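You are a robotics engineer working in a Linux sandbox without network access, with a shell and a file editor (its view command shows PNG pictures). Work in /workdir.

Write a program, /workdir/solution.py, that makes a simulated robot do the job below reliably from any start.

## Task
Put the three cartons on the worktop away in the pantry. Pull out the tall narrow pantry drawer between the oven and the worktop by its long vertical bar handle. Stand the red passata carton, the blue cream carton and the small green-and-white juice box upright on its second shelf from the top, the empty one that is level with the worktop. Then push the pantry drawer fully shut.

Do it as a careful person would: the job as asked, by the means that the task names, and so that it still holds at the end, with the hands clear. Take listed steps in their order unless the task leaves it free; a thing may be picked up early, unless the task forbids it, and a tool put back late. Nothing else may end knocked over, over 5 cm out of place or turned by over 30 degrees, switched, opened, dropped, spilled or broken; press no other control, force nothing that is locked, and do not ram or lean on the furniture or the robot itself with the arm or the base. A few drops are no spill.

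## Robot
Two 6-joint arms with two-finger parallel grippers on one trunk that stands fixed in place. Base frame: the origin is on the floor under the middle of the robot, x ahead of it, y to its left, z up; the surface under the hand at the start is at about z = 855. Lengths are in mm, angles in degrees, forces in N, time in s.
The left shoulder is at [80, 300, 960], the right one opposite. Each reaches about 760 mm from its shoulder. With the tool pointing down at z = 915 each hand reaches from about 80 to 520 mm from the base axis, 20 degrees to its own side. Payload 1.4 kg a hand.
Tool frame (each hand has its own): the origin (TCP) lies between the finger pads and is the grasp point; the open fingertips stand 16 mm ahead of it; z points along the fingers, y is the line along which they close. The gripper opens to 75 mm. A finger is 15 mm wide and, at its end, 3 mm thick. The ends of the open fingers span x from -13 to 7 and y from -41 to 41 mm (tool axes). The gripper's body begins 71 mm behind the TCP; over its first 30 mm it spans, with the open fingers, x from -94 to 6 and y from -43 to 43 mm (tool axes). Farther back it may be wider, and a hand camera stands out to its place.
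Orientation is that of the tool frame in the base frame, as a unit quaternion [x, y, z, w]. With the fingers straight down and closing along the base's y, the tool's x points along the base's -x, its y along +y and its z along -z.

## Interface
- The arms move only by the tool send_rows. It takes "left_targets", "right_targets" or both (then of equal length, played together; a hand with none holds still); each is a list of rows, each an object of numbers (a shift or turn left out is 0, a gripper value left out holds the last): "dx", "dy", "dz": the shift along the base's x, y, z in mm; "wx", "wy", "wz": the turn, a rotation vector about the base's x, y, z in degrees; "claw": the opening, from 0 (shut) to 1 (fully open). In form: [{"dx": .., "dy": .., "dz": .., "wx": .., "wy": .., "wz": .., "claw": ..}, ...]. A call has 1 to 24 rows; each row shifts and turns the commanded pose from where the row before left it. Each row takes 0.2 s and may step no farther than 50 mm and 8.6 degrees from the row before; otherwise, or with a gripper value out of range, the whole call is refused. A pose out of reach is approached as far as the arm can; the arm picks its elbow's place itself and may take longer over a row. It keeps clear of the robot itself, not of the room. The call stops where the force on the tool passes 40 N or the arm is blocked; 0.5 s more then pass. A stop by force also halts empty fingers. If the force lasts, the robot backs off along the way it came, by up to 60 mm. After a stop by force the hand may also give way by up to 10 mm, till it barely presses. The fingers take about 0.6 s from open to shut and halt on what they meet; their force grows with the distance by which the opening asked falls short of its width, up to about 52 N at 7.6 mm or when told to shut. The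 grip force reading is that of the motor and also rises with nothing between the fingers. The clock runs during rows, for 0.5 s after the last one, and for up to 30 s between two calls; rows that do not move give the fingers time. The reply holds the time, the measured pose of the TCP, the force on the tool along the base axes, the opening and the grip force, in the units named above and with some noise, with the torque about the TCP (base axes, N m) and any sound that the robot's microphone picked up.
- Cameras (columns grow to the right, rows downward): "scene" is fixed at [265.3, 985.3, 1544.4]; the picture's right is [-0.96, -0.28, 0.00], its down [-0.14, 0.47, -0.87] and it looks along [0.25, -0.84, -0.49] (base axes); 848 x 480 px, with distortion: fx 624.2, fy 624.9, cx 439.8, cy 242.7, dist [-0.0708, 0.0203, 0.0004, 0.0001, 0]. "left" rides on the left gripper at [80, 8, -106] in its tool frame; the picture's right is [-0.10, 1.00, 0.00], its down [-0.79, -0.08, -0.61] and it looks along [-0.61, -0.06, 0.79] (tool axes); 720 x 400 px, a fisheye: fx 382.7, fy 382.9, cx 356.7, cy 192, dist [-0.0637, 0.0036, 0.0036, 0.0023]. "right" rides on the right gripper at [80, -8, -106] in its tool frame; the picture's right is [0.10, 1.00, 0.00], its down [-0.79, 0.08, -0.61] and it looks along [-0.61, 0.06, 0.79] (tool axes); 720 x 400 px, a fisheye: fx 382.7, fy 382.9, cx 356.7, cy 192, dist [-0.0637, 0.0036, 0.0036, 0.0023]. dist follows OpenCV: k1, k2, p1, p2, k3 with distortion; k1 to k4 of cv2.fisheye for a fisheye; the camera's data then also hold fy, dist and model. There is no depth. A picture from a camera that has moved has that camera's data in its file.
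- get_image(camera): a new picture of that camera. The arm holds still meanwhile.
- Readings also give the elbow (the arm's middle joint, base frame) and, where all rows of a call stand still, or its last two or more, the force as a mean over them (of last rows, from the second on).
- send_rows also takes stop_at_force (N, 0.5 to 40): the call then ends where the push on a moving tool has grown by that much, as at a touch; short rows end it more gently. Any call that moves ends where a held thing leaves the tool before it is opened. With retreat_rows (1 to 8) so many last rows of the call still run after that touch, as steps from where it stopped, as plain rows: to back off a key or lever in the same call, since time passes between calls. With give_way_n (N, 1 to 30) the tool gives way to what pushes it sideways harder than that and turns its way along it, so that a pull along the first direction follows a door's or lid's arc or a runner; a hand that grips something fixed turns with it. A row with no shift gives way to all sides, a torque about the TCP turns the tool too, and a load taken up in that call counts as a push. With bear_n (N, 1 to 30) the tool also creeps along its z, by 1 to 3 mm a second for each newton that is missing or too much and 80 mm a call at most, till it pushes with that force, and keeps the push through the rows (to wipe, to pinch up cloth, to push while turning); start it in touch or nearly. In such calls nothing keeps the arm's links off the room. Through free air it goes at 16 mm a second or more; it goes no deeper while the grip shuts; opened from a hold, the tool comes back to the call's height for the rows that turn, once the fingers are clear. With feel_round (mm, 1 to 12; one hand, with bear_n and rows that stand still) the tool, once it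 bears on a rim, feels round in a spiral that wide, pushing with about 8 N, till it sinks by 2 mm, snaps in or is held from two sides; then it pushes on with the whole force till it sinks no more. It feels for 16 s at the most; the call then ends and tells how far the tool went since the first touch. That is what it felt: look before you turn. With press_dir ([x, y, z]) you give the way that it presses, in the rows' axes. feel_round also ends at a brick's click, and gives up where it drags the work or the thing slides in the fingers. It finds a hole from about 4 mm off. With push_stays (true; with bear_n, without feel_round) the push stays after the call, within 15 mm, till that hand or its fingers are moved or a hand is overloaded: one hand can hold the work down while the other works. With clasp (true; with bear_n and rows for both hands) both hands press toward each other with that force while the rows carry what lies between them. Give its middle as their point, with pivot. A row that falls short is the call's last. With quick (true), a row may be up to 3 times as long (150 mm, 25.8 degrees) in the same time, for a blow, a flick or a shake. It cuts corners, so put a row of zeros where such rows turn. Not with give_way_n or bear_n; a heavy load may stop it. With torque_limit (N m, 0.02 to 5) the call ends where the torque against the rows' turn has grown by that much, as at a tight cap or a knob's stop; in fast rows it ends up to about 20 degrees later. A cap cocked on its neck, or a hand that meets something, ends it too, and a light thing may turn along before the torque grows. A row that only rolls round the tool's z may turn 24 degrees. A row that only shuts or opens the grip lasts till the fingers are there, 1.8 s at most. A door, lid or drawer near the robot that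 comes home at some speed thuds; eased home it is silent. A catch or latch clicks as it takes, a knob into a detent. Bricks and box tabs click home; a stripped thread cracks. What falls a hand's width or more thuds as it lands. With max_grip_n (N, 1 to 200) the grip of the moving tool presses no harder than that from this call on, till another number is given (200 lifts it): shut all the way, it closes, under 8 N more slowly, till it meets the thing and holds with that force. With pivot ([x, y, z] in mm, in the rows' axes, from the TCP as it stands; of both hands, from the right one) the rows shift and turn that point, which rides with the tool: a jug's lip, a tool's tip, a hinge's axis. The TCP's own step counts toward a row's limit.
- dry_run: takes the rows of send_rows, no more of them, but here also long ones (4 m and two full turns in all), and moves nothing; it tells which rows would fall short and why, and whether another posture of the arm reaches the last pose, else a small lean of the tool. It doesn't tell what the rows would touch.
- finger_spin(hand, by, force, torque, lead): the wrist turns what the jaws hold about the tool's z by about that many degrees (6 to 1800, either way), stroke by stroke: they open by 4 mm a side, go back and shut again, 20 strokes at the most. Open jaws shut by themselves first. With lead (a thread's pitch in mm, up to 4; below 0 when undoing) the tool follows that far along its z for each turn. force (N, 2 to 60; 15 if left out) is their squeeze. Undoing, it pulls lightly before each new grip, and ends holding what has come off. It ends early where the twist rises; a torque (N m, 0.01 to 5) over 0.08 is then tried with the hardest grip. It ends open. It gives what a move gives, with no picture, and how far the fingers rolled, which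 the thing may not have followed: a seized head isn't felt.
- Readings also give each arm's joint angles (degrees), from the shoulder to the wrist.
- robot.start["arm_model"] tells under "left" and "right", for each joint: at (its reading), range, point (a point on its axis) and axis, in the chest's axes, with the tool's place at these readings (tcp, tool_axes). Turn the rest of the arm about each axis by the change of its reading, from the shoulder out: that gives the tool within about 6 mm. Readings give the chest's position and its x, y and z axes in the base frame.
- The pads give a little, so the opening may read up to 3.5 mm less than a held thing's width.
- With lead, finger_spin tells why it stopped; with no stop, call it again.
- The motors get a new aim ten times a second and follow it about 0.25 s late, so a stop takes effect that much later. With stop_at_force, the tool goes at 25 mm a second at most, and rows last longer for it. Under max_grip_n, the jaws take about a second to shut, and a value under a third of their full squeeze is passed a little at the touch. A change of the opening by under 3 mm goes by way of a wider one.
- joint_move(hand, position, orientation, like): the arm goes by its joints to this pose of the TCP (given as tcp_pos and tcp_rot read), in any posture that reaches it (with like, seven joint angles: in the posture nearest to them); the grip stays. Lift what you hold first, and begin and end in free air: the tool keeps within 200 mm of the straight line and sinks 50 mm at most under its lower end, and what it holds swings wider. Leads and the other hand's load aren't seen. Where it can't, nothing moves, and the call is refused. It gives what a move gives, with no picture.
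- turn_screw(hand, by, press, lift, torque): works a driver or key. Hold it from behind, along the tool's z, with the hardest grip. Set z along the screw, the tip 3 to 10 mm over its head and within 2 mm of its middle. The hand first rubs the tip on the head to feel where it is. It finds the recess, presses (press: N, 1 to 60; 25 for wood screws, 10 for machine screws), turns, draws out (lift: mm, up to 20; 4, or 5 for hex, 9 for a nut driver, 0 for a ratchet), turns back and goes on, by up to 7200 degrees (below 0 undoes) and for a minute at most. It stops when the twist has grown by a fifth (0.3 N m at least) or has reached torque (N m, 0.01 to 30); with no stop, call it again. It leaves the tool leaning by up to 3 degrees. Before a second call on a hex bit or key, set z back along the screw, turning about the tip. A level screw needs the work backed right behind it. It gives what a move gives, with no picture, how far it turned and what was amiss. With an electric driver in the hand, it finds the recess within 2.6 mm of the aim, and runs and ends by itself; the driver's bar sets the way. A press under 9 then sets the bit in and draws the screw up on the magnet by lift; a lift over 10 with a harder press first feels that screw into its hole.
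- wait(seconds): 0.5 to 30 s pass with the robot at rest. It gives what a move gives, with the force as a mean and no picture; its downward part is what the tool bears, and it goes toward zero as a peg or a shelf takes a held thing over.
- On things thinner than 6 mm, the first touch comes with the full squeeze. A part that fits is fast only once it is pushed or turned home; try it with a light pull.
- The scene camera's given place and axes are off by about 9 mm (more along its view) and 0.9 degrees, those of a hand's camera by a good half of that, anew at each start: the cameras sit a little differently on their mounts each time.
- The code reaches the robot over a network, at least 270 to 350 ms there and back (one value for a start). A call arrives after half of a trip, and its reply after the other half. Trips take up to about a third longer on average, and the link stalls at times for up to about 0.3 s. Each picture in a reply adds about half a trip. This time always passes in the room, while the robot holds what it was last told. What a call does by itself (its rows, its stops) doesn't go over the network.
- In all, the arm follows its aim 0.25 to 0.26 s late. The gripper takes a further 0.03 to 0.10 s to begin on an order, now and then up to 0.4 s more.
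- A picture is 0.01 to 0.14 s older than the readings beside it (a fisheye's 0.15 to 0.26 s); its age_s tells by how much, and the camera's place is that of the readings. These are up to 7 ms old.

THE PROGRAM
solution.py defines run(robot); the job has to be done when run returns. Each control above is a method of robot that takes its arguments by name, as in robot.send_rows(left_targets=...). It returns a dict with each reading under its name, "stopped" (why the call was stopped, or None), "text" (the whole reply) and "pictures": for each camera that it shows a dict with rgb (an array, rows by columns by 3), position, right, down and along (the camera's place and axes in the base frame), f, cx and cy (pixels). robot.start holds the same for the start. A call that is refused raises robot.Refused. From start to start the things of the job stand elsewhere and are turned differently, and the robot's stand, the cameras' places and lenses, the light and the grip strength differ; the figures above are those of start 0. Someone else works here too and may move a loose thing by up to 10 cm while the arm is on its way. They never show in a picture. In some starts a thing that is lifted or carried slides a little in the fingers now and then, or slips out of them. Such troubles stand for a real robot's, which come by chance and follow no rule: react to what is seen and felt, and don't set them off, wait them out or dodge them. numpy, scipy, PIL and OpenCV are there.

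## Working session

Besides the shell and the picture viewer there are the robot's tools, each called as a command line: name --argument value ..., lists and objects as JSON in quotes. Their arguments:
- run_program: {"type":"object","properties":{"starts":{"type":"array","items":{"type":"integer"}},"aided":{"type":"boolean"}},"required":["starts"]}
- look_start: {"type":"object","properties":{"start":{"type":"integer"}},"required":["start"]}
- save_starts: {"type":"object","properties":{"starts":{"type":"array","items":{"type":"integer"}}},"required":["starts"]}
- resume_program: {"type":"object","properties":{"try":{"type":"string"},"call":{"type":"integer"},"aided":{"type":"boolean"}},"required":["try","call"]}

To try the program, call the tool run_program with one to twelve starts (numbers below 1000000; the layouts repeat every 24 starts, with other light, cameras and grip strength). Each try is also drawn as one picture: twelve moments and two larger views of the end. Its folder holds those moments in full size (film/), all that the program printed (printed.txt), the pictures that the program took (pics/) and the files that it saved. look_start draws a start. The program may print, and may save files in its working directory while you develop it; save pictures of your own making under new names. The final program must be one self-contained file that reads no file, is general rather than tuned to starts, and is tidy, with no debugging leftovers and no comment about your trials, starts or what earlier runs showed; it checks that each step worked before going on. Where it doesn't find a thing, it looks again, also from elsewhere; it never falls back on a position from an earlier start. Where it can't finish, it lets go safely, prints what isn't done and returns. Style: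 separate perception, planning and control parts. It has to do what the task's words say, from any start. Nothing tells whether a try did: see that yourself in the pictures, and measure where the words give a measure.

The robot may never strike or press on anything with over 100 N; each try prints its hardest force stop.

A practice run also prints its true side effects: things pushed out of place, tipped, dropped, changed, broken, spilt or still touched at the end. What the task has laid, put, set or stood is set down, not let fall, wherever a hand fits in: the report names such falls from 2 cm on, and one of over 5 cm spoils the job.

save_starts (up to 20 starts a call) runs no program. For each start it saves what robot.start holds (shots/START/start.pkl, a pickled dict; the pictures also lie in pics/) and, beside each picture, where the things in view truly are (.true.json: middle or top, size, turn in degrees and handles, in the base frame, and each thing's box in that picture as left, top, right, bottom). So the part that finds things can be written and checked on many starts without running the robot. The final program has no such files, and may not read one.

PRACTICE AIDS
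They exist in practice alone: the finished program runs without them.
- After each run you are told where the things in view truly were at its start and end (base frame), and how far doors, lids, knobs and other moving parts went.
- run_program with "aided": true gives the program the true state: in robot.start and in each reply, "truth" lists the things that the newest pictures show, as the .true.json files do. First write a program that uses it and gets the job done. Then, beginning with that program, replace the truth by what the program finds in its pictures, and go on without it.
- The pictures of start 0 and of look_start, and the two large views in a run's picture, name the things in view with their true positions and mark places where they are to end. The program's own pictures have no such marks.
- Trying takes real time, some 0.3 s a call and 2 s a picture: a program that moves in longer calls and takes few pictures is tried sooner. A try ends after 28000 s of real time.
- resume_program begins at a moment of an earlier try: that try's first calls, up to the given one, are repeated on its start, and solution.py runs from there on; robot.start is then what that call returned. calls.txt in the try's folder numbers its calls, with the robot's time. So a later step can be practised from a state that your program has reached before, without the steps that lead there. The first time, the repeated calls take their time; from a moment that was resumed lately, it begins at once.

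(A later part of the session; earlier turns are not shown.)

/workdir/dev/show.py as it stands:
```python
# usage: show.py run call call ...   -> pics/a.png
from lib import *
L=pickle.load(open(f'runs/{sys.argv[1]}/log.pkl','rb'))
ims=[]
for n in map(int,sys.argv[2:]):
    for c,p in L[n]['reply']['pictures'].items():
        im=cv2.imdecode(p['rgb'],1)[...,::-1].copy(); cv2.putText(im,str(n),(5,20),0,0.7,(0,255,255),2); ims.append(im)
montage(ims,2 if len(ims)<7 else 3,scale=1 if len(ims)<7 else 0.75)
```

View /workdir/pics/a.png

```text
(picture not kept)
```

```bash
cd /workdir && grep -v "layout \[" runs/007_start3/printed.txt | sed -n '/open_pantry/,$p' | grep -v "look_for\|regrasp" | sed 's/get_image {.camera.: .\([a-z]*\).}/IMG \1/; s/ carton//g; s/  */ /g' | cut -c1-150 | sed -n 1,215p
```

```text
> open_pantry
 > take_bar pull
 #25 t101 l n22 at [ 59.1 10.4 1010. -170. 0. ] err [ 3. -1. 5.5] rot 0.9 F [5.9 5.4 0.2] w 74.9 0.1 
 #26 t102 l n2 at [ 59.1 10.4 1010. -170. 0. ] err [-0.4 -0.6 -0.7] rot 0.1 F [6.4 6. 0.4] w 74.9 0.1 
 #27 IMG left TRUTH {op: 0.0; juice: [-183.8 626.5 855. 9. 0. ]; passata: [-283.5 374.1 855. -33. 0. ]; cream: [-283.5 475.9 855. 8. 0. ]}
 #28 t105 l n2 at [ 63. 10.4 1007.2 -170. 0.3] err [-0.5 -0.6 -0.5] rot 0.1 F [ 4.5 4.5 -0.5] w 45.9 0.1 
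 #29 t106 l n3 at [ 59.1 10.4 1010. -170. -0. ] err [-0.4 -0.1 -0.2] rot 0.3 F [ 5.1 4.3 -0.1] w 45.9 0.0 
 #30 t110 l n15 at [ -4.9 -0.9 1010. -170. -0. ] err [-1.5 -0.4 2. ] rot 0.7 F [4.5 3.5 0.1] w 45.9 0.1 
 #31 t112 l n2 at [ -4.9 -0.9 1010. -170. -0. ] err [-1.7 -1.5 2.5] rot 0.5 F [4.6 3.2 0.3] w 14.4 58.8 
 < take_bar cpu 2.1 Move(10.3 left None)
 #32 t116 l n16 at [ 32.5 -0.4 1010. -175. -0. ] err [-13.5 -4.2 1.8] rot 4.4 F [-16. -8.3 0. ] w 14.4 58.4 
 #33 t120 l n17 at [ 231.9 -0.4 1010. -175. -0. ] err [-10. -2.9 -0.3] rot 1.1 F [-6.3 -4.3 0.9] w 14.4 58.8 
 #34 t124 l n17 at [ 420.5 -2.1 1010. -155. -0. ] err [-10.6 -3.1 -0.7] rot 1.6 F [-4.9 -9.3 0.1] w 13.9 58.9 
 > leave_bar left
 #35 t126 l n2 at [ 420.5 -2.1 1010. -155. -0. ] err [-5.4 -2.6 -4. ] rot 0.9 F [-1.3 -5.3 -2.1] w 45.9 0.2 
 #36 t128 l n7 at [ 479.4 25.4 1010. -155. -0. ] err [-3.9 -1.5 -6.7] rot 1.3 F [-0.2 -3.1 -1.5] w 45.9 0.1 
 #37 t129 l n2 at [ 479.4 25.4 1010. -155. -0. ] err [-3.3 -0.7 -6.4] rot 1.2 F [-0.3 -3.8 -1.6] w 74.8 0.0 
 #38 IMG left TRUTH {op: 414.5; juice: [-183.8 626.5 855. 9. 0. ]; passata: [-283.5 374.1 855. -33. 0. ]; cream: [-283.5 475.9 855. 8. 0. ]}
 #39 IMG scene TRUTH {op: 414.5; juice: [-183.8 626.5 855. 9. 0. ]; passata: [-283.5 374.1 855. -33. 0. ]; cream: [-283.5 475.9 855. 8. 0. ]}
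> put_cartons_away
 > choose
 < choose cpu 13.5 (Move(13.0 right [juice box t0 p15 h80 b5]),None)
 > approach Move(13.0 right [juice box t0 p15 h80 b5])
 > watch right [..] [-139.2 631.5 1050.5 -178.9 30. ] 280 False
 #40 t149 l n18 at [ 751.2 129.6 1120. -64.1 40. ] err [-4.3 1. -6.2] rot 1.0 F [-0.8 0.1 -2. ] w 74.8 0.0 
 #41 t152 r n13 at [ -3.4 637.5 951.9 -181.3 40.6] err [2.1 0.3 1.5] rot 0.4 F [-0.1 0.6 2. ] w 75.2 0.0 
 #42 t154 r n2 at [ -3.4 637.5 951.9 -181.3 40.6] err [2.1 0.3 1.4] rot 0.4 F [-1.6 0.9 2.2] w 75.2 0.0 
 #43 IMG right TRUTH {op: 414.5; juice: [-183.8 626.5 855. 9. 0. ]; passata: [-283.5 374.1 855. -33. 0. ]; cream: [-283.5 475.9 855. 8. 0. ]}
 < note_things cpu 5.7 {juice box: [-200. 626.2 855. 8.6] m0.61 s1.00; passata: [-313. 355.6 855. 139.2] m0.83 s1.00; cup: [-496.3 677.2 855. 2.4] m0.
 #44 t163 r n11 at [-137.8 630.7 950.5 -177.4 15. ] err [ 2.1 -1.1 1.1] rot 0.3 F [1.2 0.5 0.7] w 75.2 0.0 
 #45 t164 r n2 at [-137.8 630.7 950.5 -177.4 15. ] err [-1.7 -0.4 2.7] rot 0.6 F [ 0.1 -0.4 2.6] w 75.2 0.1 
 #46 t165 r n2 at [-137.8 630.7 950.5 -177.4 15. ] err [-0.4 -0.1 -0.7] rot 0.4 F [1.6 0.5 2.1] w 75.2 0.0 
 #47 IMG right TRUTH {op: 414.5; juice: [-183.8 626.5 855. 9. 0. ]; passata: [-283.5 374.1 855. -33. 0. ]; cream: [-283.5 475.9 855. 8. 0. ]; red: [-4
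 < note_things cpu 6.2 {cream: [-295.9 461.6 855. 19.9] m0.60 s1.00; passata: [-299.6 361.7 855. 137.8] m0.80 s1.00; cup: [-497.1 677.6 855. -0.4] m0.
 > choose
 < choose cpu 10.6 (Move(11.3 right [cream t0 p15 h95 b13]),None)
 > approach Move(11.3 right [cream t0 p15 h95 b13])
 > watch right [..] [-220.3 482.9 1065.5 -171.3 30. ] 280 False
 #48 t186 r n15 at [-184.3 594.8 1056.6 -117.6 54. ] err [ 1. 0.9 -1.6] rot 0.4 F [ 7.3 2.1 -5. ] w 75.2 0.0 
 #49 t187 r n2 at [-184.3 594.8 1056.6 -117.6 54. ] err [ 0.8 0.8 -1.4] rot 0.4 F [ 3.6 2. -2.2] w 75.2 0.1 
 #50 IMG right TRUTH {op: 414.5; juice: [-183.8 626.5 855. 9. 0. ]; passata: [-283.5 374.1 855. -33. 0. ]; cream: [-283.5 475.9 855. 8. 0. ]; red: [-4
 < note_things cpu 3.6 {cream: [-284.1 473.3 855. 6.6] m0.55 s1.00; cup: [-493.4 679.3 855. -0.5] m0.95 s0.57; passata: [-286.6 365.5 855. 141.5] m0.7
 #51 t195 r n13 at [-217.2 482.4 965.5 -172.1 15. ] err [ 1. 4.3 -2.5] rot 0.9 F [3.8 7.3 0.7] w 75.2 0.1 
 #52 t196 r n2 at [-217.2 482.4 965.5 -172.1 15. ] err [-0.9 -0.4 0.8] rot 0.3 F [1.2 2.8 0.4] w 75.2 0.1 
 #53 IMG right TRUTH {op: 414.5; juice: [-183.8 626.5 855. 9. 0. ]; passata: [-283.5 374.1 855. -33. 0. ]; cream: [-283.5 475.9 855. 8. 0. ]; red: [-4
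 < note_things cpu 7.2 {cream: [-284.6 473.5 855. 9.3] m0.83 s0.97; passata: [-279.7 373.6 855. 147.9] m0.74 s0.85; cup: [-496.8 676.1 855. 2.2] m0.93
 < approach cpu 11.2 Move(1.3 right [cream t0 p15 h95 b13])
 > take Move(1.3 right [cream t0 p15 h95 b13])
 #54 t206 r n8 at [-273. 475.1 950. -171.4 15. ] err [ 2.3 -3.1 3.1] rot 1.1 F [3.6 3.7 0.2] w 75.2 0.0 
 #55 t207 r n2 at [-273. 475.1 950. -171.4 15. ] err [-0.9 -0.9 0.8] rot 0.3 F [2.8 2.2 1. ] w 75.2 0.0 
 #56 t209 r n2 at [-273. 475.1 950. -171.4 15. ] err [-1.2 -0.9 0.4] rot 0.3 F [2.8 2.3 0.3] w 54.8 59.0 
 #57 IMG right TRUTH {op: 414.5; juice: [-183.8 626.5 855. 9. 0. ]; passata: [-283.5 374.1 855. -33. 0. ]; cream: [-282.8 472.3 855. 8. 2. ]; red: [-4
 #58 t211 r n5 at [-273. 475.1 985. -171.4 15. ] err [ -0.7 0.1 -21.4] rot 2.4 F [-0.1 -0.7 -2.4] w 54.8 58.6 
 #59 IMG right TRUTH {op: 414.5; juice: [-183.8 626.5 855. 9. 0. ]; passata: [-283.5 374.1 855. -33. 0. ]; cream: [-281.4 473.8 864. 8. 4. ]; red: [-4
 < take cpu 0.2 True
 > deliver right None
 #60 t216 r n14 at [ -64.2 372.1 1006.9 -130.6 8.4] err [ -3.8 0.5 -13.3] rot 2.1 F [-0.8 0.6 -1.5] w 54.8 58.8 
 #61 t219 r n14 at [ 150. 216.5 1018.2 -90. 3. ] err [-5.8 2.6 -8.6] rot 1.1 F [-0.3 6.9 -0.7] w 54.8 58.6 
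 #62 t220 r n2 at [ 150. 216.5 1018.2 -90. 3. ] err [ 0.4 -0.5 -1.6] rot 0.4 F [-0.2 1.6 -0.3] w 54.8 58.9 
 #63 IMG right TRUTH {op: 414.5; juice: [-183.8 626.5 855. 9. 0. ]; passata: [-283.5 374.1 855. -33. 0. ]; cream: [145.7 202.2 915. 89. 11. ]}
 #64 t222 r n3 at [ 150. 216.5 1018.2 -90. 3. ] err [ 0.5 1. -2.3] rot 0.7 F [-0.1 5.2 -1.5] w 54.8 58.7 
 #65 t228 r n22 at [ 150. 107.5 1018.2 -90. 3. ] err [-0.3 0.5 2.7] rot 0.7 F [ 0.7 8.4 -0.7] w 54.8 58.6 
 #66 t231 r n14 at [150. 88. 967. -90. 15.] err [ 0.5 -0.3 5.2] rot 0.8 F [0.4 7.6 0.3] w 54.8 58.4 
 > stand right [150. 88. 945. -90. 15.] [150. 146. 960.5 -90. 15. ]
 #67 t233 r n2 at [150. 88. 967. -90. 15.] err [-0.6 -0.2 -0.1] rot 0.4 F [-0.6 8.8 0.5] w 54.8 58.9 
 #68 IMG right TRUTH {op: 414.5; juice: [-183.8 626.5 855. 9. 0. ]; passata: [-283.5 374.1 855. -33. 0. ]; cream: [144.2 75. 866. 89. 2. ]}
 #69 t235 r n7 at [150. 88. 941. -90. 15.] err [-1.5 -0.9 6.8] rot 0.4 F [-0.1 -1.6 2.8] w 54.8 58.5 
 #70 t237 r n2 at [150. 88. 941. -90. 15.] err [-1.1 -0.9 2.2] rot 0.6 F [-0.6 3.9 -0.2] w 74.3 0.0 
 #71 t240 r n13 at [150. 146. 960.5 -90. 15. ] err [ 1.4 -3.2 -11.4] rot 0.8 F [-0.2 -7. -0.9] w 74.3 0.0 
 #72 IMG right TRUTH {op: 414.5; juice: [-183.8 626.5 855. 9. 0. ]; passata: [-283.5 374.1 855. -33. 0. ]; cream: [141.4 73.5 850. 89. 0. ]}
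 > choose
 < choose cpu 11.3 (Move(13.4 right [juice box t0 p15 h80 b5]),None)
 > approach Move(13.4 right [juice box t0 p15 h80 b5])
 > watch right [..] [-137.8 630.7 1050.5 -177.4 30. ] 280 False
 #73 t257 r n17 at [ -3.9 635.5 951.9 -181.1 40.6] err [ 1.4 -5.2 1.8] rot 0.9 F [-0.4 -3.4 1.4] w 74.3 0.0 
 #74 t258 r n2 at [ -3.9 635.5 951.9 -181.1 40.6] err [ 1.3 -5.2 1.7] rot 0.9 F [ 0.5 -1.8 0.9] w 74.3 0.1 
 #75 IMG right TRUTH {op: 414.5; juice: [-183.8 626.5 855. 9. 0. ]; passata: [-283.5 374.1 855. -33. 0. ]; cream: [141.4 73.5 850. 89. 0. ]}
 < note_things cpu 5.8 {juice box: [-233.9 627.2 855. 8.1] m0.73 s1.00; passata: [-311. 359.5 855. 140. ] m0.83 s1.00; cup: [-493.2 678.5 855. -3. ] m
 > choose
 < choose cpu 6.6 (Move(15.8 right [juice box t0 p21 h69 b11]),None)
 > approach Move(15.8 right [juice box t0 p21 h69 b11])
 > watch right [..] [-167.8 636.7 1045.5 -171.9 36. ] 280 False
 #76 t272 r n3 at [ -4. 635.3 951.9 -181.1 40.6] err [ 1.7 -3.6 -0.3] rot 0.3 F [ 1.2 -2.5 1.2] w 74.3 0.0 
 #77 t274 r n2 at [ -4. 635.3 951.9 -181.1 40.6] err [ 1.7 -3.6 -0.3] rot 0.3 F [ 0.8 -3.2 1. ] w 74.3 0.0 
 #78 IMG right TRUTH {op: 414.5; juice: [-183.8 626.5 855. 9. 0. ]; passata: [-283.5 374.1 855. -33. 0. ]; cream: [141.4 73.5 850. 89. 0. ]}
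 < note_things cpu 6.4 {juice box: [-237. 625.5 855. 9.1] m0.68 s1.00; passata: [-312.4 358.3 855. 139.2] m0.82 s1.00; cup: [-508.8 679.5 855. 4.2] m0
 #79 t283 r n10 at [-169.6 636.3 945.5 -171.3 21. ] err [ 3.7 -2.9 -2.4] rot 0.6 F [3.7 0.5 1.2] w 74.3 0.1 
 #80 t284 r n2 at [-169.6 636.3 945.5 -171.3 21. ] err [ 0.1 0. -1.7] rot 0.1 F [ 1.7 0.7 -0.9] w 74.3 0.0 
 #81 IMG right TRUTH {op: 414.5; juice: [-183.8 626.5 855. 9. 0. ]; passata: [-283.5 374.1 855. -33. 0. ]; cream: [141.4 73.5 850. 89. 0. ]; red: [-49
 < note_things cpu 5.3 {passata: [-293.3 364.7 855. 141.5] m0.80 s1.00; cup: [-499. 676.7 855. 1.2] m0.93 s0.93}
 > choose
 < choose cpu 5.6 (Move(16.1 right [juice box t0 p21 h69 b11]),None)
 > approach Move(16.1 right [juice box t0 p21 h69 b11])
 > watch right [..] [-169.6 636.3 1045.5 -171.3 36. ] 280 False
 #82 t299 r n10 at [ -4.4 635. 951.9 -181. 40.6] err [-1.9 0.5 -4. ] rot 1.0 F [-2.1 1.4 -1.7] w 74.3 0.1 
 #83 t300 r n2 at [ -4.4 635. 951.9 -181. 40.6] err [-1.9 0.4 -3.9] rot 1.0 F [-1.6 0.5 -1.9] w 74.3 0.1 
 #84 IMG right TRUTH {op: 414.5; juice: [-183.8 626.5 855. 9. 0. ]; passata: [-283.5 374.1 855. -33. 0. ]; cream: [141.4 73.5 850. 89. 0. ]}
 < note_things cpu 4.6 {juice box: [-227.1 623. 855. 9.6] m0.66 s1.00; passata: [-311.2 356.1 855. 139.1] m0.82 s1.00; cup: [-502. 676.3 855. 3.3] m0.
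 #85 t308 r n10 at [-166.3 635.4 945.5 -170.9 21. ] err [-0.9 -0.3 2.1] rot 0.3 F [2.1 0.7 1.4] w 74.3 0.0 
 #86 t309 r n2 at [-166.3 635.4 945.5 -170.9 21. ] err [-1.5 -0.5 1.5] rot 0.5 F [ 1.9 -0.7 1.4] w 74.3 0.0 
 #87 t310 r n2 at [-166.3 635.4 945.5 -170.9 21. ] err [-0.6 -0.3 0.2] rot 0.2 F [1.1 0.2 0.2] w 74.3 0.0 
 #88 IMG right TRUTH {op: 414.5; juice: [-183.8 626.5 855. 9. 0. ]; passata: [-283.5 374.1 855. -33. 0. ]; cream: [141.4 73.5 850. 89. 0. ]; red: [-49
 < note_things cpu 6.4 {passata: [-294.1 364. 855. 141.8] m0.81 s1.00; cup: [-499.2 676.3 855. -2.2] m0.93 s0.95}
 > choose
 < choose cpu 7.1 (Move(15.6 right [juice box t0 p21 h69 b11]),None)
 > approach Move(15.6 right [juice box t0 p21 h69 b11])
 > watch right [..] [-166.3 635.4 1045.5 -170.9 36. ] 280 False
 #89 t327 r n10 at [ -4.7 634.7 951.9 -181. 40.6] err [ 0.9 1.8 -6.5] rot 1.2 F [-1.4 0.3 -1.1] w 74.3 0.1 
 #90 t328 r n2 at [ -4.7 634.7 951.9 -181. 40.6] err [ 0.8 1.8 -6.4] rot 1.2 F [-0.8 0.2 -0.2] w 74.3 0.0 
 #91 IMG right TRUTH {op: 414.5; juice: [-183.8 626.5 855. 9. 0. ]; passata: [-283.5 374.1 855. -33. 0. ]; cream: [141.4 73.5 850. 89. 0. ]}
 < note_things cpu 6.7 {juice box: [-226.5 622.5 855. 9.4] m0.68 s1.00; passata: [-311.6 355.5 855. 139.4] m0.82 s1.00; cup: [-496.9 675.2 855. -4.7] 
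 #92 t338 r n10 at [-164.1 634.6 945.5 -170.8 21. ] err [ 1.4 0.4 -0.7] rot 0.7 F [2.1 0.7 3.5] w 74.3 0.1 
 #93 IMG right TRUTH {op: 414.5; juice: [-183.8 626.5 855. 9. 0. ]; passata: [-283.5 374.1 855. -33. 0. ]; cream: [141.4 73.5 850. 89. 0. ]; red: [-49
 < note_things cpu 4.8 {passata: [-295.6 363.3 855. 141. ] m0.80 s1.00; cup: [-498.2 675.9 855. 2.1] m0.92 s0.92}
 > choose
 < choose cpu 8.6 (Move(15.3 right [juice box t0 p21 h69 b11]),None)
 > approach Move(15.3 right [juice box t0 p21 h69 b11])
 > watch right [..] [-164.1 634.6 1045.5 -170.8 36. ] 280 False
 #94 t355 r n10 at [ -5. 634.3 951.9 -181. 40.6] err [-0.5 1.6 -6.6] rot 1.1 F [-1.4 2.7 -3.2] w 74.3 0.1 
 #95 t356 r n2 at [ -5. 634.3 951.9 -181. 40.6] err [-0.5 1.4 -6.5] rot 1.1 F [-0.5 0.6 -2.4] w 74.3 0.1 
 #96 IMG right TRUTH {op: 414.5; juice: [-183.8 626.5 855. 9. 0. ]; passata: [-283.5 374.1 855. -33. 0. ]; cream: [141.4 73.5 850. 89. 0. ]}
 < note_things cpu 4.3 {juice box: [-241.5 620.4 855. 9.9] m0.68 s1.00; passata: [-313. 354.7 855. 137.7] m0.81 s1.00; cup: [-501.8 675. 855. -3.2] m0
 #97 t363 r n10 at [-167.9 633.6 945.5 -170.6 21. ] err [ 1.8 0.4 -2.7] rot 0.5 F [ 2.4 -1.2 1.1] w 74.3 0.0 
 #98 t365 r n2 at [-167.9 633.6 945.5 -170.6 21. ] err [ 0.3 0.4 -2.1] rot 0.4 F [2.9 2.2 0.8] w 74.3 0.0 
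 #99 t366 r n2 at [-167.9 633.6 945.5 -170.6 21. ] err [-0.5 -0.2 -0.3] rot 0.3 F [ 1.8 0.9 -0.5] w 74.3 0.1 
 #100 IMG right TRUTH {op: 414.5; juice: [-183.8 626.5 855. 9. 0. ]; passata: [-283.5 374.1 855. -33. 0. ]; cream: [141.4 73.5 850. 89. 0. ]; red: [-4
 < note_things cpu 5.0 {passata: [-294.3 364.1 855. 141.9] m0.80 s1.00; cup: [-498.4 675. 855. 1. ] m0.92 s0.93}
 > choose
 < choose cpu 6.3 (Move(15.7 right [juice box t0 p21 h69 b11]),None)
 > approach Move(15.7 right [juice box t0 p21 h69 b11])
 > watch right [..] [-167.9 633.6 1045.5 -170.6 36. ] 280 False
 #101 t380 r n10 at [ -5.2 634.1 951.9 -180.9 40.6] err [-1.4 1.3 -1.6] rot 0.6 F [-2. -1.3 -1.8] w 74.3 0.1 
 #102 t382 r n2 at [ -5.2 634.1 951.9 -180.9 40.6] err [-1.5 1.2 -1.6] rot 0.6 F [-1.8 -0.2 -2.2] w 74.3 0.0 
 #103 IMG right TRUTH {op: 414.5; juice: [-183.8 626.5 855. 9. 0. ]; passata: [-283.5 374.1 855. -33. 0. ]; cream: [141.4 73.5 850. 89. 0. ]}
 < note_things cpu 4.3 {juice box: [-226.5 621.9 855. 10. ] m0.66 s1.00; passata: [-303.1 359.9 855. 142.6] m0.80 s1.00; cup: [-495.4 674.6 855. 2.8] 
 #104 t389 r n10 at [-165.4 633.5 945.5 -170.4 21. ] err [ 1.9 -0.2 0. ] rot 0.3 F [2.6 1.3 1.5] w 74.3 0.0 
 #105 IMG right TRUTH {op: 414.5; juice: [-183.8 626.5 855. 9. 0. ]; passata: [-283.5 374.1 855. -33. 0. ]; cream: [141.4 73.5 850. 89. 0. ]; red: [-4
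 < note_things cpu 3.8 {passata: [-296.1 362.4 855. 141.8] m0.80 s1.00; cup: [-501.4 675.1 855. 1. ] m0.93 s0.93}
 > choose
 < choose cpu 5.4 (Move(15.4 right [juice box t0 p21 h69 b11]),None)
 > approach Move(15.4 right [juice box t0 p21 h69 b11])
 > watch right [..] [-165.4 633.5 1045.5 -170.4 36. ] 280 False
 #106 t402 r n10 at [ -5.4 633.9 951.9 -180.9 40.6] err [-0.8 0.8 -0.3] rot 0.4 F [ 0.1 2. -2.4] w 74.3 0.0 
 #107 t403 r n2 at [ -5.4 633.9 951.9 -180.9 40.6] err [-0.8 0.7 -0.2] rot 0.4 F [-0.4 1.1 -1.7] w 74.3 0.0 
 #108 IMG right TRUTH {op: 414.5; juice: [-183.8 626.5 855. 9. 0. ]; passata: [-283.5 374.1 855. -33. 0. ]; cream: [141.4 73.5 850. 89. 0. ]}
 < note_things cpu 4.6 {juice box: [-244.5 619.9 855. 9.8] m0.75 s1.00; passata: [-313.4 354.4 855. 138.2] m0.82 s1.00; cup: [-502.8 674.7 855. -1.7] 
 #109 t411 r n10 at [-178.8 631.3 945.5 -170.2 21. ] err [ 2.3 0.7 -0.7] rot 0.3 F [4. 2.9 0.7] w 74.3 0.0 
 #110 t412 r n2 at [-178.8 631.3 945.5 -170.2 21. ] err [ 0.8 0. -0.3] rot 0.2 F [3.2 1.3 0.3] w 74.3 0.0 
 #111 IMG right TRUTH {op: 414.5; juice: [-183.8 626.5 855. 9. 0. ]; passata: [-283.5 374.1 855. -33. 0. ]; cream: [141.4 73.5 850. 89. 0. ]; red: [-4
 < note_things cpu 4.5 {passata: [-296.2 361.8 855. 142.2] m0.80 s1.00; cup: [-500.9 674.8 855. 3.6] m0.93 s0.93}
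 > choose
 < choose cpu 5.9 (Move(16.0 right [juice box t0 p21 h80 b11]),None)
 > approach Move(16.0 right [juice box t0 p21 h80 b11])
 > watch right [..] [-178.8 631.3 1056.5 -170.2 36. ] 280 False
 #112 t426 r n14 at [-131. 712.1 1082.6 -149.4 63.5] err [-2.9 -1.7 1.8] rot 0.8 F [ 2.2 -1. -2.2] w 74.3 0.0 
 #113 t428 r n2 at [-131. 712.1 1082.6 -149.4 63.5] err [-2.8 -1.4 1.7] rot 0.8 F [ 1.6 0.1 -2.3] w 74.3 0.0 
 #114 IMG right TRUTH {op: 414.5; juice: [-183.8 626.5 855. 9. 0. ]; passata: [-283.5 374.1 855. -33. 0. ]; cream: [141.4 73.5 850. 89. 0. ]; red: [-4
 < note_things cpu 3.8 {juice box: [-187.6 622.8 855. 7.7] m0.73 s0.98; passata: [-288.8 360.9 855. 148.7] m0.80 s0.74}
 > choose
 < choose cpu 7.4 (Move(13.7 right [juice box t0 p15 h80 b5]),None)
 > approach Move(13.7 right [juice box t0 p15 h80 b5])
 > watch right [..] [-124.3 620.2 1050.5 -182.3 30. ] 280 False
 #115 t442 r n12 at [ -24.2 463.5 941.4 -170.3 24.1] err [-3.7 2.4 1.6] rot 0.3 F [-0.1 4.9 -0.4] w 74.3 0.0 
 #116 t444 r n2 at [ -24.2 463.5 941.4 -170.3 24.1] err [-3.7 2.4 1.6] rot 0.3 F [ 0.1 3.9 -0.1] w 74.3 0.1 
 #117 IMG right TRUTH {op: 414.5; juice: [-183.8 626.5 855. 9. 0. ]; passata: [-283.5 374.1 855. -33. 0. ]; cream: [141.4 73.5 850. 89. 0. ]}
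 < note_things cpu 4.2 {juice box: [-196.6 631. 855. 9.7] m0.53 s1.00; passata: [-301.7 365.9 855. 143.3] m0.79 s1.00; cup: [-495.8 676.2 855. -1.6] m
 #118 t451 r n8 at [-129.4 626.3 950.5 -181.2 15. ] err [-4.9 -4.3 1.7] rot 0.4 F [-0.3 -0.6 1.5] w 74.3 0.1 
 #119 t452 r n2 at [-129.4 626.3 950.5 -181.2 15. ] err [-1.1 1.6 -0.3] rot 0.3 F [-3. -3.5 -0.9] w 74.3 0.1 
 #120 IMG right TRUTH {op: 414.5; juice: [-183.8 626.5 855. 9. 0. ]; passata: [-283.5 374.1 855. -33. 0. ]; cream: [141.4 73.5 850. 89. 0. ]; red: [-4
 < note_things cpu 4.3 {juice box: [-186.1 625.1 855. 8.7] m0.37 s0.96; passata: [-299. 362.4 855. 137.2] m0.80 s1.00; cup: [-495.5 675.5 855. 0.2] m0
 < approach cpu 8.9 Move(4.4 right [juice box t0 p15 h80 b5])
 > take Move(4.4 right [juice box t0 p15 h80 b5])
 #121 t459 r n8 at [-183.3 625.9 935. -181.2 15. ] err [ 4.2 4.5 -0.8] rot 0.3 F [3.9 2.1 1.6] w 74.3 0.1 
 #122 t460 r n2 at [-183.3 625.9 935. -181.2 15. ] err [-0.9 -0.1 3.6] rot 0.8 F [2.5 1.3 0.7] w 74.3 0.1 
 #123 t461 r n2 at [-183.3 625.9 935. -181.2 15. ] err [-1.1 -0.8 1.3] rot 0.3 F [ 1.5 2. -0.3] w 74.3 0.1 
 #124 t463 r n2 at [-183.3 625.9 935. -181.2 15. ] err [-1.2 -0.7 1.1] rot 0.3 F [2.3 0.3 0.5] w 36.6 59.4 
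 #125 IMG right TRUTH {op: 414.5; juice: [-184.6 627.2 855. 2. 0. ]; passata: [-283.5 374.1 855. -33. 0. ]; cream: [141.4 73.5 850. 89. 0. ]; red: [-4
 #126 t466 r n6 at [-183.3 625.9 970. -181.2 15. ] err [ 1.2 1.3 -13.1] rot 2.3 F [ 0.4 -0.9 -3. ] w 36.6 59.1 
 #127 IMG right TRUTH {op: 414.5; juice: [-181. 629.3 873. 2. 2. ]; passata: [-283.5 374.1 855. -33. 0. ]; cream: [141.4 73.5 850. 89. 0. ]; red: [-49
 < take cpu 0.2 True
 > deliver right None
 #128 t470 r n15 at [ 29.9 412.5 987. -135.3 9. ] err [-3.5 4.7 -9.5] rot 1.8 F [-0.2 4.2 -0.1] w 36.6 58.7 
 #129 t474 r n15 at [ 240. 201.4 1005.1 -90. 3. ] err [-5. 2.2 -7.6] rot 1.2 F [-1.4 6.6 -0.4] w 36.6 59.3 
 #130 t475 r n2 at [ 240. 201.4 1005.1 -90. 3. ] err [-0.1 0.3 -2.2] rot 0.8 F [-0.9 3.7 -0.2] w 36.6 58.9 
 #131 t476 r n2 at [ 240. 201.4 1005.1 -90. 3. ] err [ 0.2 -0.2 -0.9] rot 0.6 F [-0.7 4.5 -0.8] w 36.6 59.2 
 #132 IMG right TRUTH {op: 414.5; juice: [235.5 197.3 913. -87. 11. ]; passata: [-283.5 374.1 855. -33. 0. ]; cream: [141.4 73.5 850. 89. 0. ]}
 #133 t478 r n3 at [ 240. 201.4 1005.1 -90. 3. ] err [ 0.1 -0.4 -0.7] rot 0.6 F [-0.9 1.7 -0.9] w 36.6 59.4 
 #134 t483 r n21 at [ 240. 101.4 1005.1 -90. 3. ] err [ 4. -0.4 2.1] rot 0.5 F [-0.6 7.6 -0.2] w 36.6 59.4 
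 #135 t487 r n14 at [240. 84.9 952. -90. 15. ] err [ 3.8 -1.3 4. ] rot 0.8 F [-0.8 10.6 0.1] w 36.6 59.1 
 > stand right [240. 84.9 930. -90. 15. ] [240. 142.8 945.5 -90. 15. ]
 #136 t488 r n2 at [240. 84.9 952. -90. 15. ] err [ 1.1 -1. 2.6] rot 0.5 F [ 0.9 -2.1 0.7] w 36.6 58.9 
 #137 t489 r n2 at [240. 84.9 952. -90. 15. ] err [-0.2 -0.5 1.2] rot 0.1 F [ 1. -1.1 0.6] w 36.6 58.3 
 #138 IMG right TRUTH {op: 414.5; juice: [238.3 82.7 863. -87. 1. ]; passata: [-283.5 374.1 855. -33. 0. ]; cream: [141.4 73.5 850. 89. 0. ]}
 #139 t492 r n7 at [240. 84.9 926. -90. 15. ] err [-0.5 -0.5 11.3] rot 0.6 F [ 0.5 -1.2 2.3] w 36.6 59.3 
 #140 t494 r n2 at [240. 84.9 926. -90. 15. ] err [-0.5 -0.7 9.5] rot 1.0 F [ 0.8 1.7 -0.2] w 57.3 0.0 
 #141 t497 r n13 at [240. 142.8 945.5 -90. 15. ] err [-3.1 -1.7 -9.3] rot 0.7 F [ 1.2 -8.1 -2. ] w 57.3 0.1 
 #142 IMG right TRUTH {op: 414.5; juice: [237.6 80.6 850. -87. 0. ]; passata: [-283.5 374.1 855. -33. 0. ]; cream: [141.4 73.5 850. 89. 0. ]}
 > choose
 < choose cpu 11.2 (Move(32.3 right [passata t60 p10 h132 b0]),([..],[..]))
 > approach Move(32.3 right [passata t60 p10 h132 b0])
 > watch right [..] [-233.9 388. 1099.2 -158.8 25. ] 280 False
 #143 t514 r n18 at [-211.6 485.9 1062.7 -133.6 53.3] err [-0.4 -3. 5.8] rot 1.2 F [ 6.7 5.3 -6.7] w 57.3 0.1 
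 #144 t515 r n2 at [-211.6 485.9 1062.7 -133.6 53.3] err [-0.3 -3. 6.3] rot 1.2 F [ 5.4 3.7 -4.7] w 74.4 0.0 
 #145 IMG right TRUTH {op: 414.5; juice: [237.6 80.6 850. -87. 0. ]; passata: [-283.5 374.1 855. -33. 0. ]; cream: [141.4 73.5 850. 89. 0. ]; red: [-4
 < note_things cpu 5.4 {passata: [-281.9 377.9 855. 146.5] m0.77 s0.85}
 #146 t524 r n14 at [-220.3 408.7 999.2 -153.5 10. ] err [-3.6 -0.7 7.8] rot 1.4 F [0.5 3. 0.7] w 74.4 0.1 
 #147 t526 r n2 at [-220.3 408.7 999.2 -153.5 10. ] err [0.6 0.1 0.4] rot 0.4 F [ 0.5 -0.1 2.3] w 74.4 0.1 
 #148 IMG right TRUTH {op: 414.5; juice: [237.6 80.6 850. -87. 0. ]; passata: [-283.5 374.1 855. -33. 0. ]; cream: [141.4 73.5 850. 89. 0. ]; red: [-4
 < note_things cpu 7.2 {passata: [-288.6 368.8 855. 142.9] m0.75 s0.40}
 < approach cpu 13.0 Move(0.2 right [passata t60 p10 h132 b0])
 > take Move(0.2 right [passata t60 p10 h132 b0])
 #149 t536 r n10 at [-285. 373.7 987. -155.1 10. ] err [ 4.3 -2.2 -0.8] rot 0.4 F [ 4.6 4.8 -0.2] w 74.4 0.1 
 #150 t537 r n2 at [-285. 373.7 987. -155.1 10. ] err [-0.4 0.4 -0. ] rot 0.2 F [ 3.4 5.2 -0.5] w 74.4 0.0 
 #151 t539 r n2 at [-285. 373.7 987. -155.1 10. ] err [-0.7 0.6 -0.7] rot 0.4 F [ 2.2 1.3 -1. ] w 26.0 59.2 
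 #152 IMG right TRUTH {op: 414.5; juice: [237.6 80.6 850. -87. 0. ]; passata: [-283.5 374.1 855. -33. 0. ]; cream: [141.4 73.5 850. 89. 0. ]; red: [-4
```

```bash
cd /workdir && cat > dev/lg.sh <<'E'
#!/bin/bash
# usage: lg.sh run from to  (call numbers)
grep -v "layout \[\|look_for\|regrasp\|> watch" runs/$1/printed.txt | sed -n "/#$2 /,/#$3 /p" | sed 's/get_image {.camera.: .\([a-z]*\).}/IMG \1/; s/ carton//g; s/  */ /g; s/\[ /[/g; s/\. / /g; s/\.\]/]/g; s/; red.*//; s/; cup.*//' | cut -c1-${4:-150}
E
chmod +x dev/lg.sh; dev/lg.sh 007_start3 152 197 | grep -v " n2 "; python3 dev/show.py 007_start3 43 47 75 81 148 152
```

```text
 #152 IMG right TRUTH {op: 414.5; juice: [237.6 80.6 850 -87 0 ]; passata: [-283.5 374.1 855 -33 0 ]; cream: [141.4 73.5 850 89 0 ]
 #153 t541 r n5 at [-285 373.7 1022 -155.1 10 ] err [-0 2.2 -33.3] rot 3.8 F [4.4 4.1 -4.2] w 25.9 58.5 
 #154 IMG right TRUTH {op: 414.5; juice: [237.6 80.6 850 -87 0 ]; passata: [-279.3 378.3 854 -33 4 ]; cream: [141.4 73.5 850 89 0 ]
 < take cpu 0.1 True
 > deliver right ([.],[.])
 #155 t545 r n14 at [-178.2 400 1022 -105 10 ] err [0.2 2.1 -28.7] rot 4.1 F [-2.8 -3.2 -3.2] w 25.9 59.5 
 > stand right [-178.2 400 987 -105 10 ] [-160.4 466.6 999.2 -105 10 ]
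 #159 IMG right TRUTH {op: 414.5; juice: [237.6 80.6 850 -87 0 ]; passata: [-174.7 403.8 886 16 1 ]; cream: [141.4 73.5 850 89 0 ]
 #160 t552 r n10 at [-178.2 400 983 -105 10 ] err [-0.2 0.5 17.6] rot 1.9 F [-0.4 1 0.2] w 25.9 58.6 
 #162 t556 r n8 at [-160.4 466.6 999.2 -105 10 ] err [-3.6 -6 28.9] rot 4.9 F [-3.8 -3 -1.2] w 50.7 0.0 
 #163 IMG right TRUTH {op: 414.5; juice: [237.6 80.6 850 -87 0 ]; passata: [-181 398.8 855 15 0 ]; cream: [141.4 73.5 850 89 0 ]
 > choose
 < choose cpu 6.4 (Move(9.8 right [passata t0 p8 h84 b18]),None)
 > approach Move(9.8 right [passata t0 p8 h84 b18])
 #164 t567 r n10 at [40.2 392.7 971.7 -128.2 41.1] err [-4.7 -0.8 32.5] rot 5.5 F [-0.8 3 0.7] w 50.7 0.1 
 #166 IMG right TRUTH {op: 414.5; juice: [237.6 80.6 850 -87 0 ]; passata: [-181 398.8 855 15 0 ]; cream: [141.4 73.5 850 89 0 ]}
 < note_things cpu 3.0 {passata: [-181.2 397.6 855 14.8] m0.53 s0.97}
 #167 t575 r n10 at [-105.4 418.2 947.4 -165.1 8 ] err [-0.5 -3.5 33.3] rot 5.0 F [2.1 3.1 1.9] w 74.8 0.1 
 #171 IMG right TRUTH {op: 414.5; juice: [237.6 80.6 850 -87 0 ]; passata: [-181 398.8 855 15 0 ]; cream: [141.4 73.5 850 89 0 ]}
 < note_things cpu 3.6 {cup: [-504.4 678.3 855 -2.7] m0.94 s0.94; passata: [-175.2 395.3 855 18.1] m0.61 s0.96}
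 < approach cpu 7.2 Move(0.2 right [passata t0 p8 h84 b18])
 > take Move(0.2 right [passata t0 p8 h84 b18])
 #172 t585 r n8 at [-159.8 401.6 939 -163.2 8 ] err [2 2.7 -5.2] rot 0.6 F [2.6 3.2 1.5] w 74.8 0.0 
 #176 IMG right TRUTH {op: 414.5; juice: [237.6 80.6 850 -87 0 ]; passata: [-181.7 398.1 855 15 0 ]; cream: [141.4 73.5 850 89 0 ]
 #177 t591 r n5 at [-159.8 401.6 974 -163.2 8 ] err [2.8 6.3 -29.8] rot 5.2 F [-0.5 -1.6 -6 ] w 46.3 58.7 
 #178 IMG right TRUTH {op: 414.5; juice: [237.6 80.6 850 -87 0 ]; passata: [-176.8 404.5 855 16 5 ]; cream: [141.4 73.5 850 89 0 ]
 < take cpu 0.3 True
 > deliver right None
 #179 t597 r n20 at [45 229.1 1006.4 -90 -4 ] err [-3.3 5.4 -27.5] rot 5.1 F [1.9 5.5 -0.4] w 46.3 58.6 
 #183 IMG right TRUTH {op: 414.5; juice: [237.6 80.6 850 -87 0 ]; passata: [41 206.5 918 88 11 ]; cream: [141.4 73.5 850 89 0 ]}
 #184 t602 r n3 at [45 229.1 1006.4 -90 -4 ] err [-0.1 -0.7 -0.8] rot 0.4 F [1.1 3.1 -2.2] w 46.3 58.8 
 #185 t606 r n14 at [45 154.3 1006.4 -90 -4 ] err [-0 -1.4 7.1] rot 1.5 F [1.5 8 -0.6] w 46.3 58.7 
 #186 t610 r n14 at [45 100.1 1006.4 -90 -4 ] err [-0.4 -1.4 5.9] rot 1.5 F [1.6 9 -1.6] w 46.3 59.2 
 #187 t613 r n13 at [45 83 956 -90 8] err [-1.1 0.3 7.8] rot 1.5 F [1.2 9.6 -2.6] w 46.3 58.5 
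 > stand right [45 83 934 -90 8] [45 142.4 942.4 -90 8 ]
 #190 IMG right TRUTH {op: 414.5; juice: [237.6 80.6 850 -87 0 ]; passata: [40.3 62.9 867 89 1 ]; cream: [141.4 73.5 850 89 0 ]}
 #191 t618 r n7 at [45 83 930 -90 8] err [1.4 0.2 2.5] rot 0.6 F [-0.6 -0.5 -0.4] w 46.3 58.8 
 #193 t623 r n14 at [45 142.4 942.4 -90 8 ] err [3.2 -5.4 10.1] rot 2.6 F [-0.4 -6.7 -1.7] w 66.4 0.0 
 #194 IMG right TRUTH {op: 414.5; juice: [237.6 80.6 850 -87 0 ]; passata: [40.3 62.9 850 89 0 ]; cream: [141.4 73.5 850 89 0 ]}
> shut_pantry
 > take_bar push
 #195 t628 r n14 at [-23 546 1032.9 -147.9 24.3] err [1.3 -8 23.6] rot 4.2 F [-0.4 0.1 -0.8] w 66.4 0.1 
 #196 t632 r n14 at [-87.5 936.2 1120 -203.8 40 ] err [2.3 -6.1 20.5] rot 4.0 F [0.7 -1.6 -1.6] w 66.4 0.0 
 #197 t637 l n18 at [470.5 20.5 1010 -160 -0 ] err [-2.3 1.8 -6 ] rot 1.0 F [0.2 2.2 2.4] w 74.8 0.0 
```

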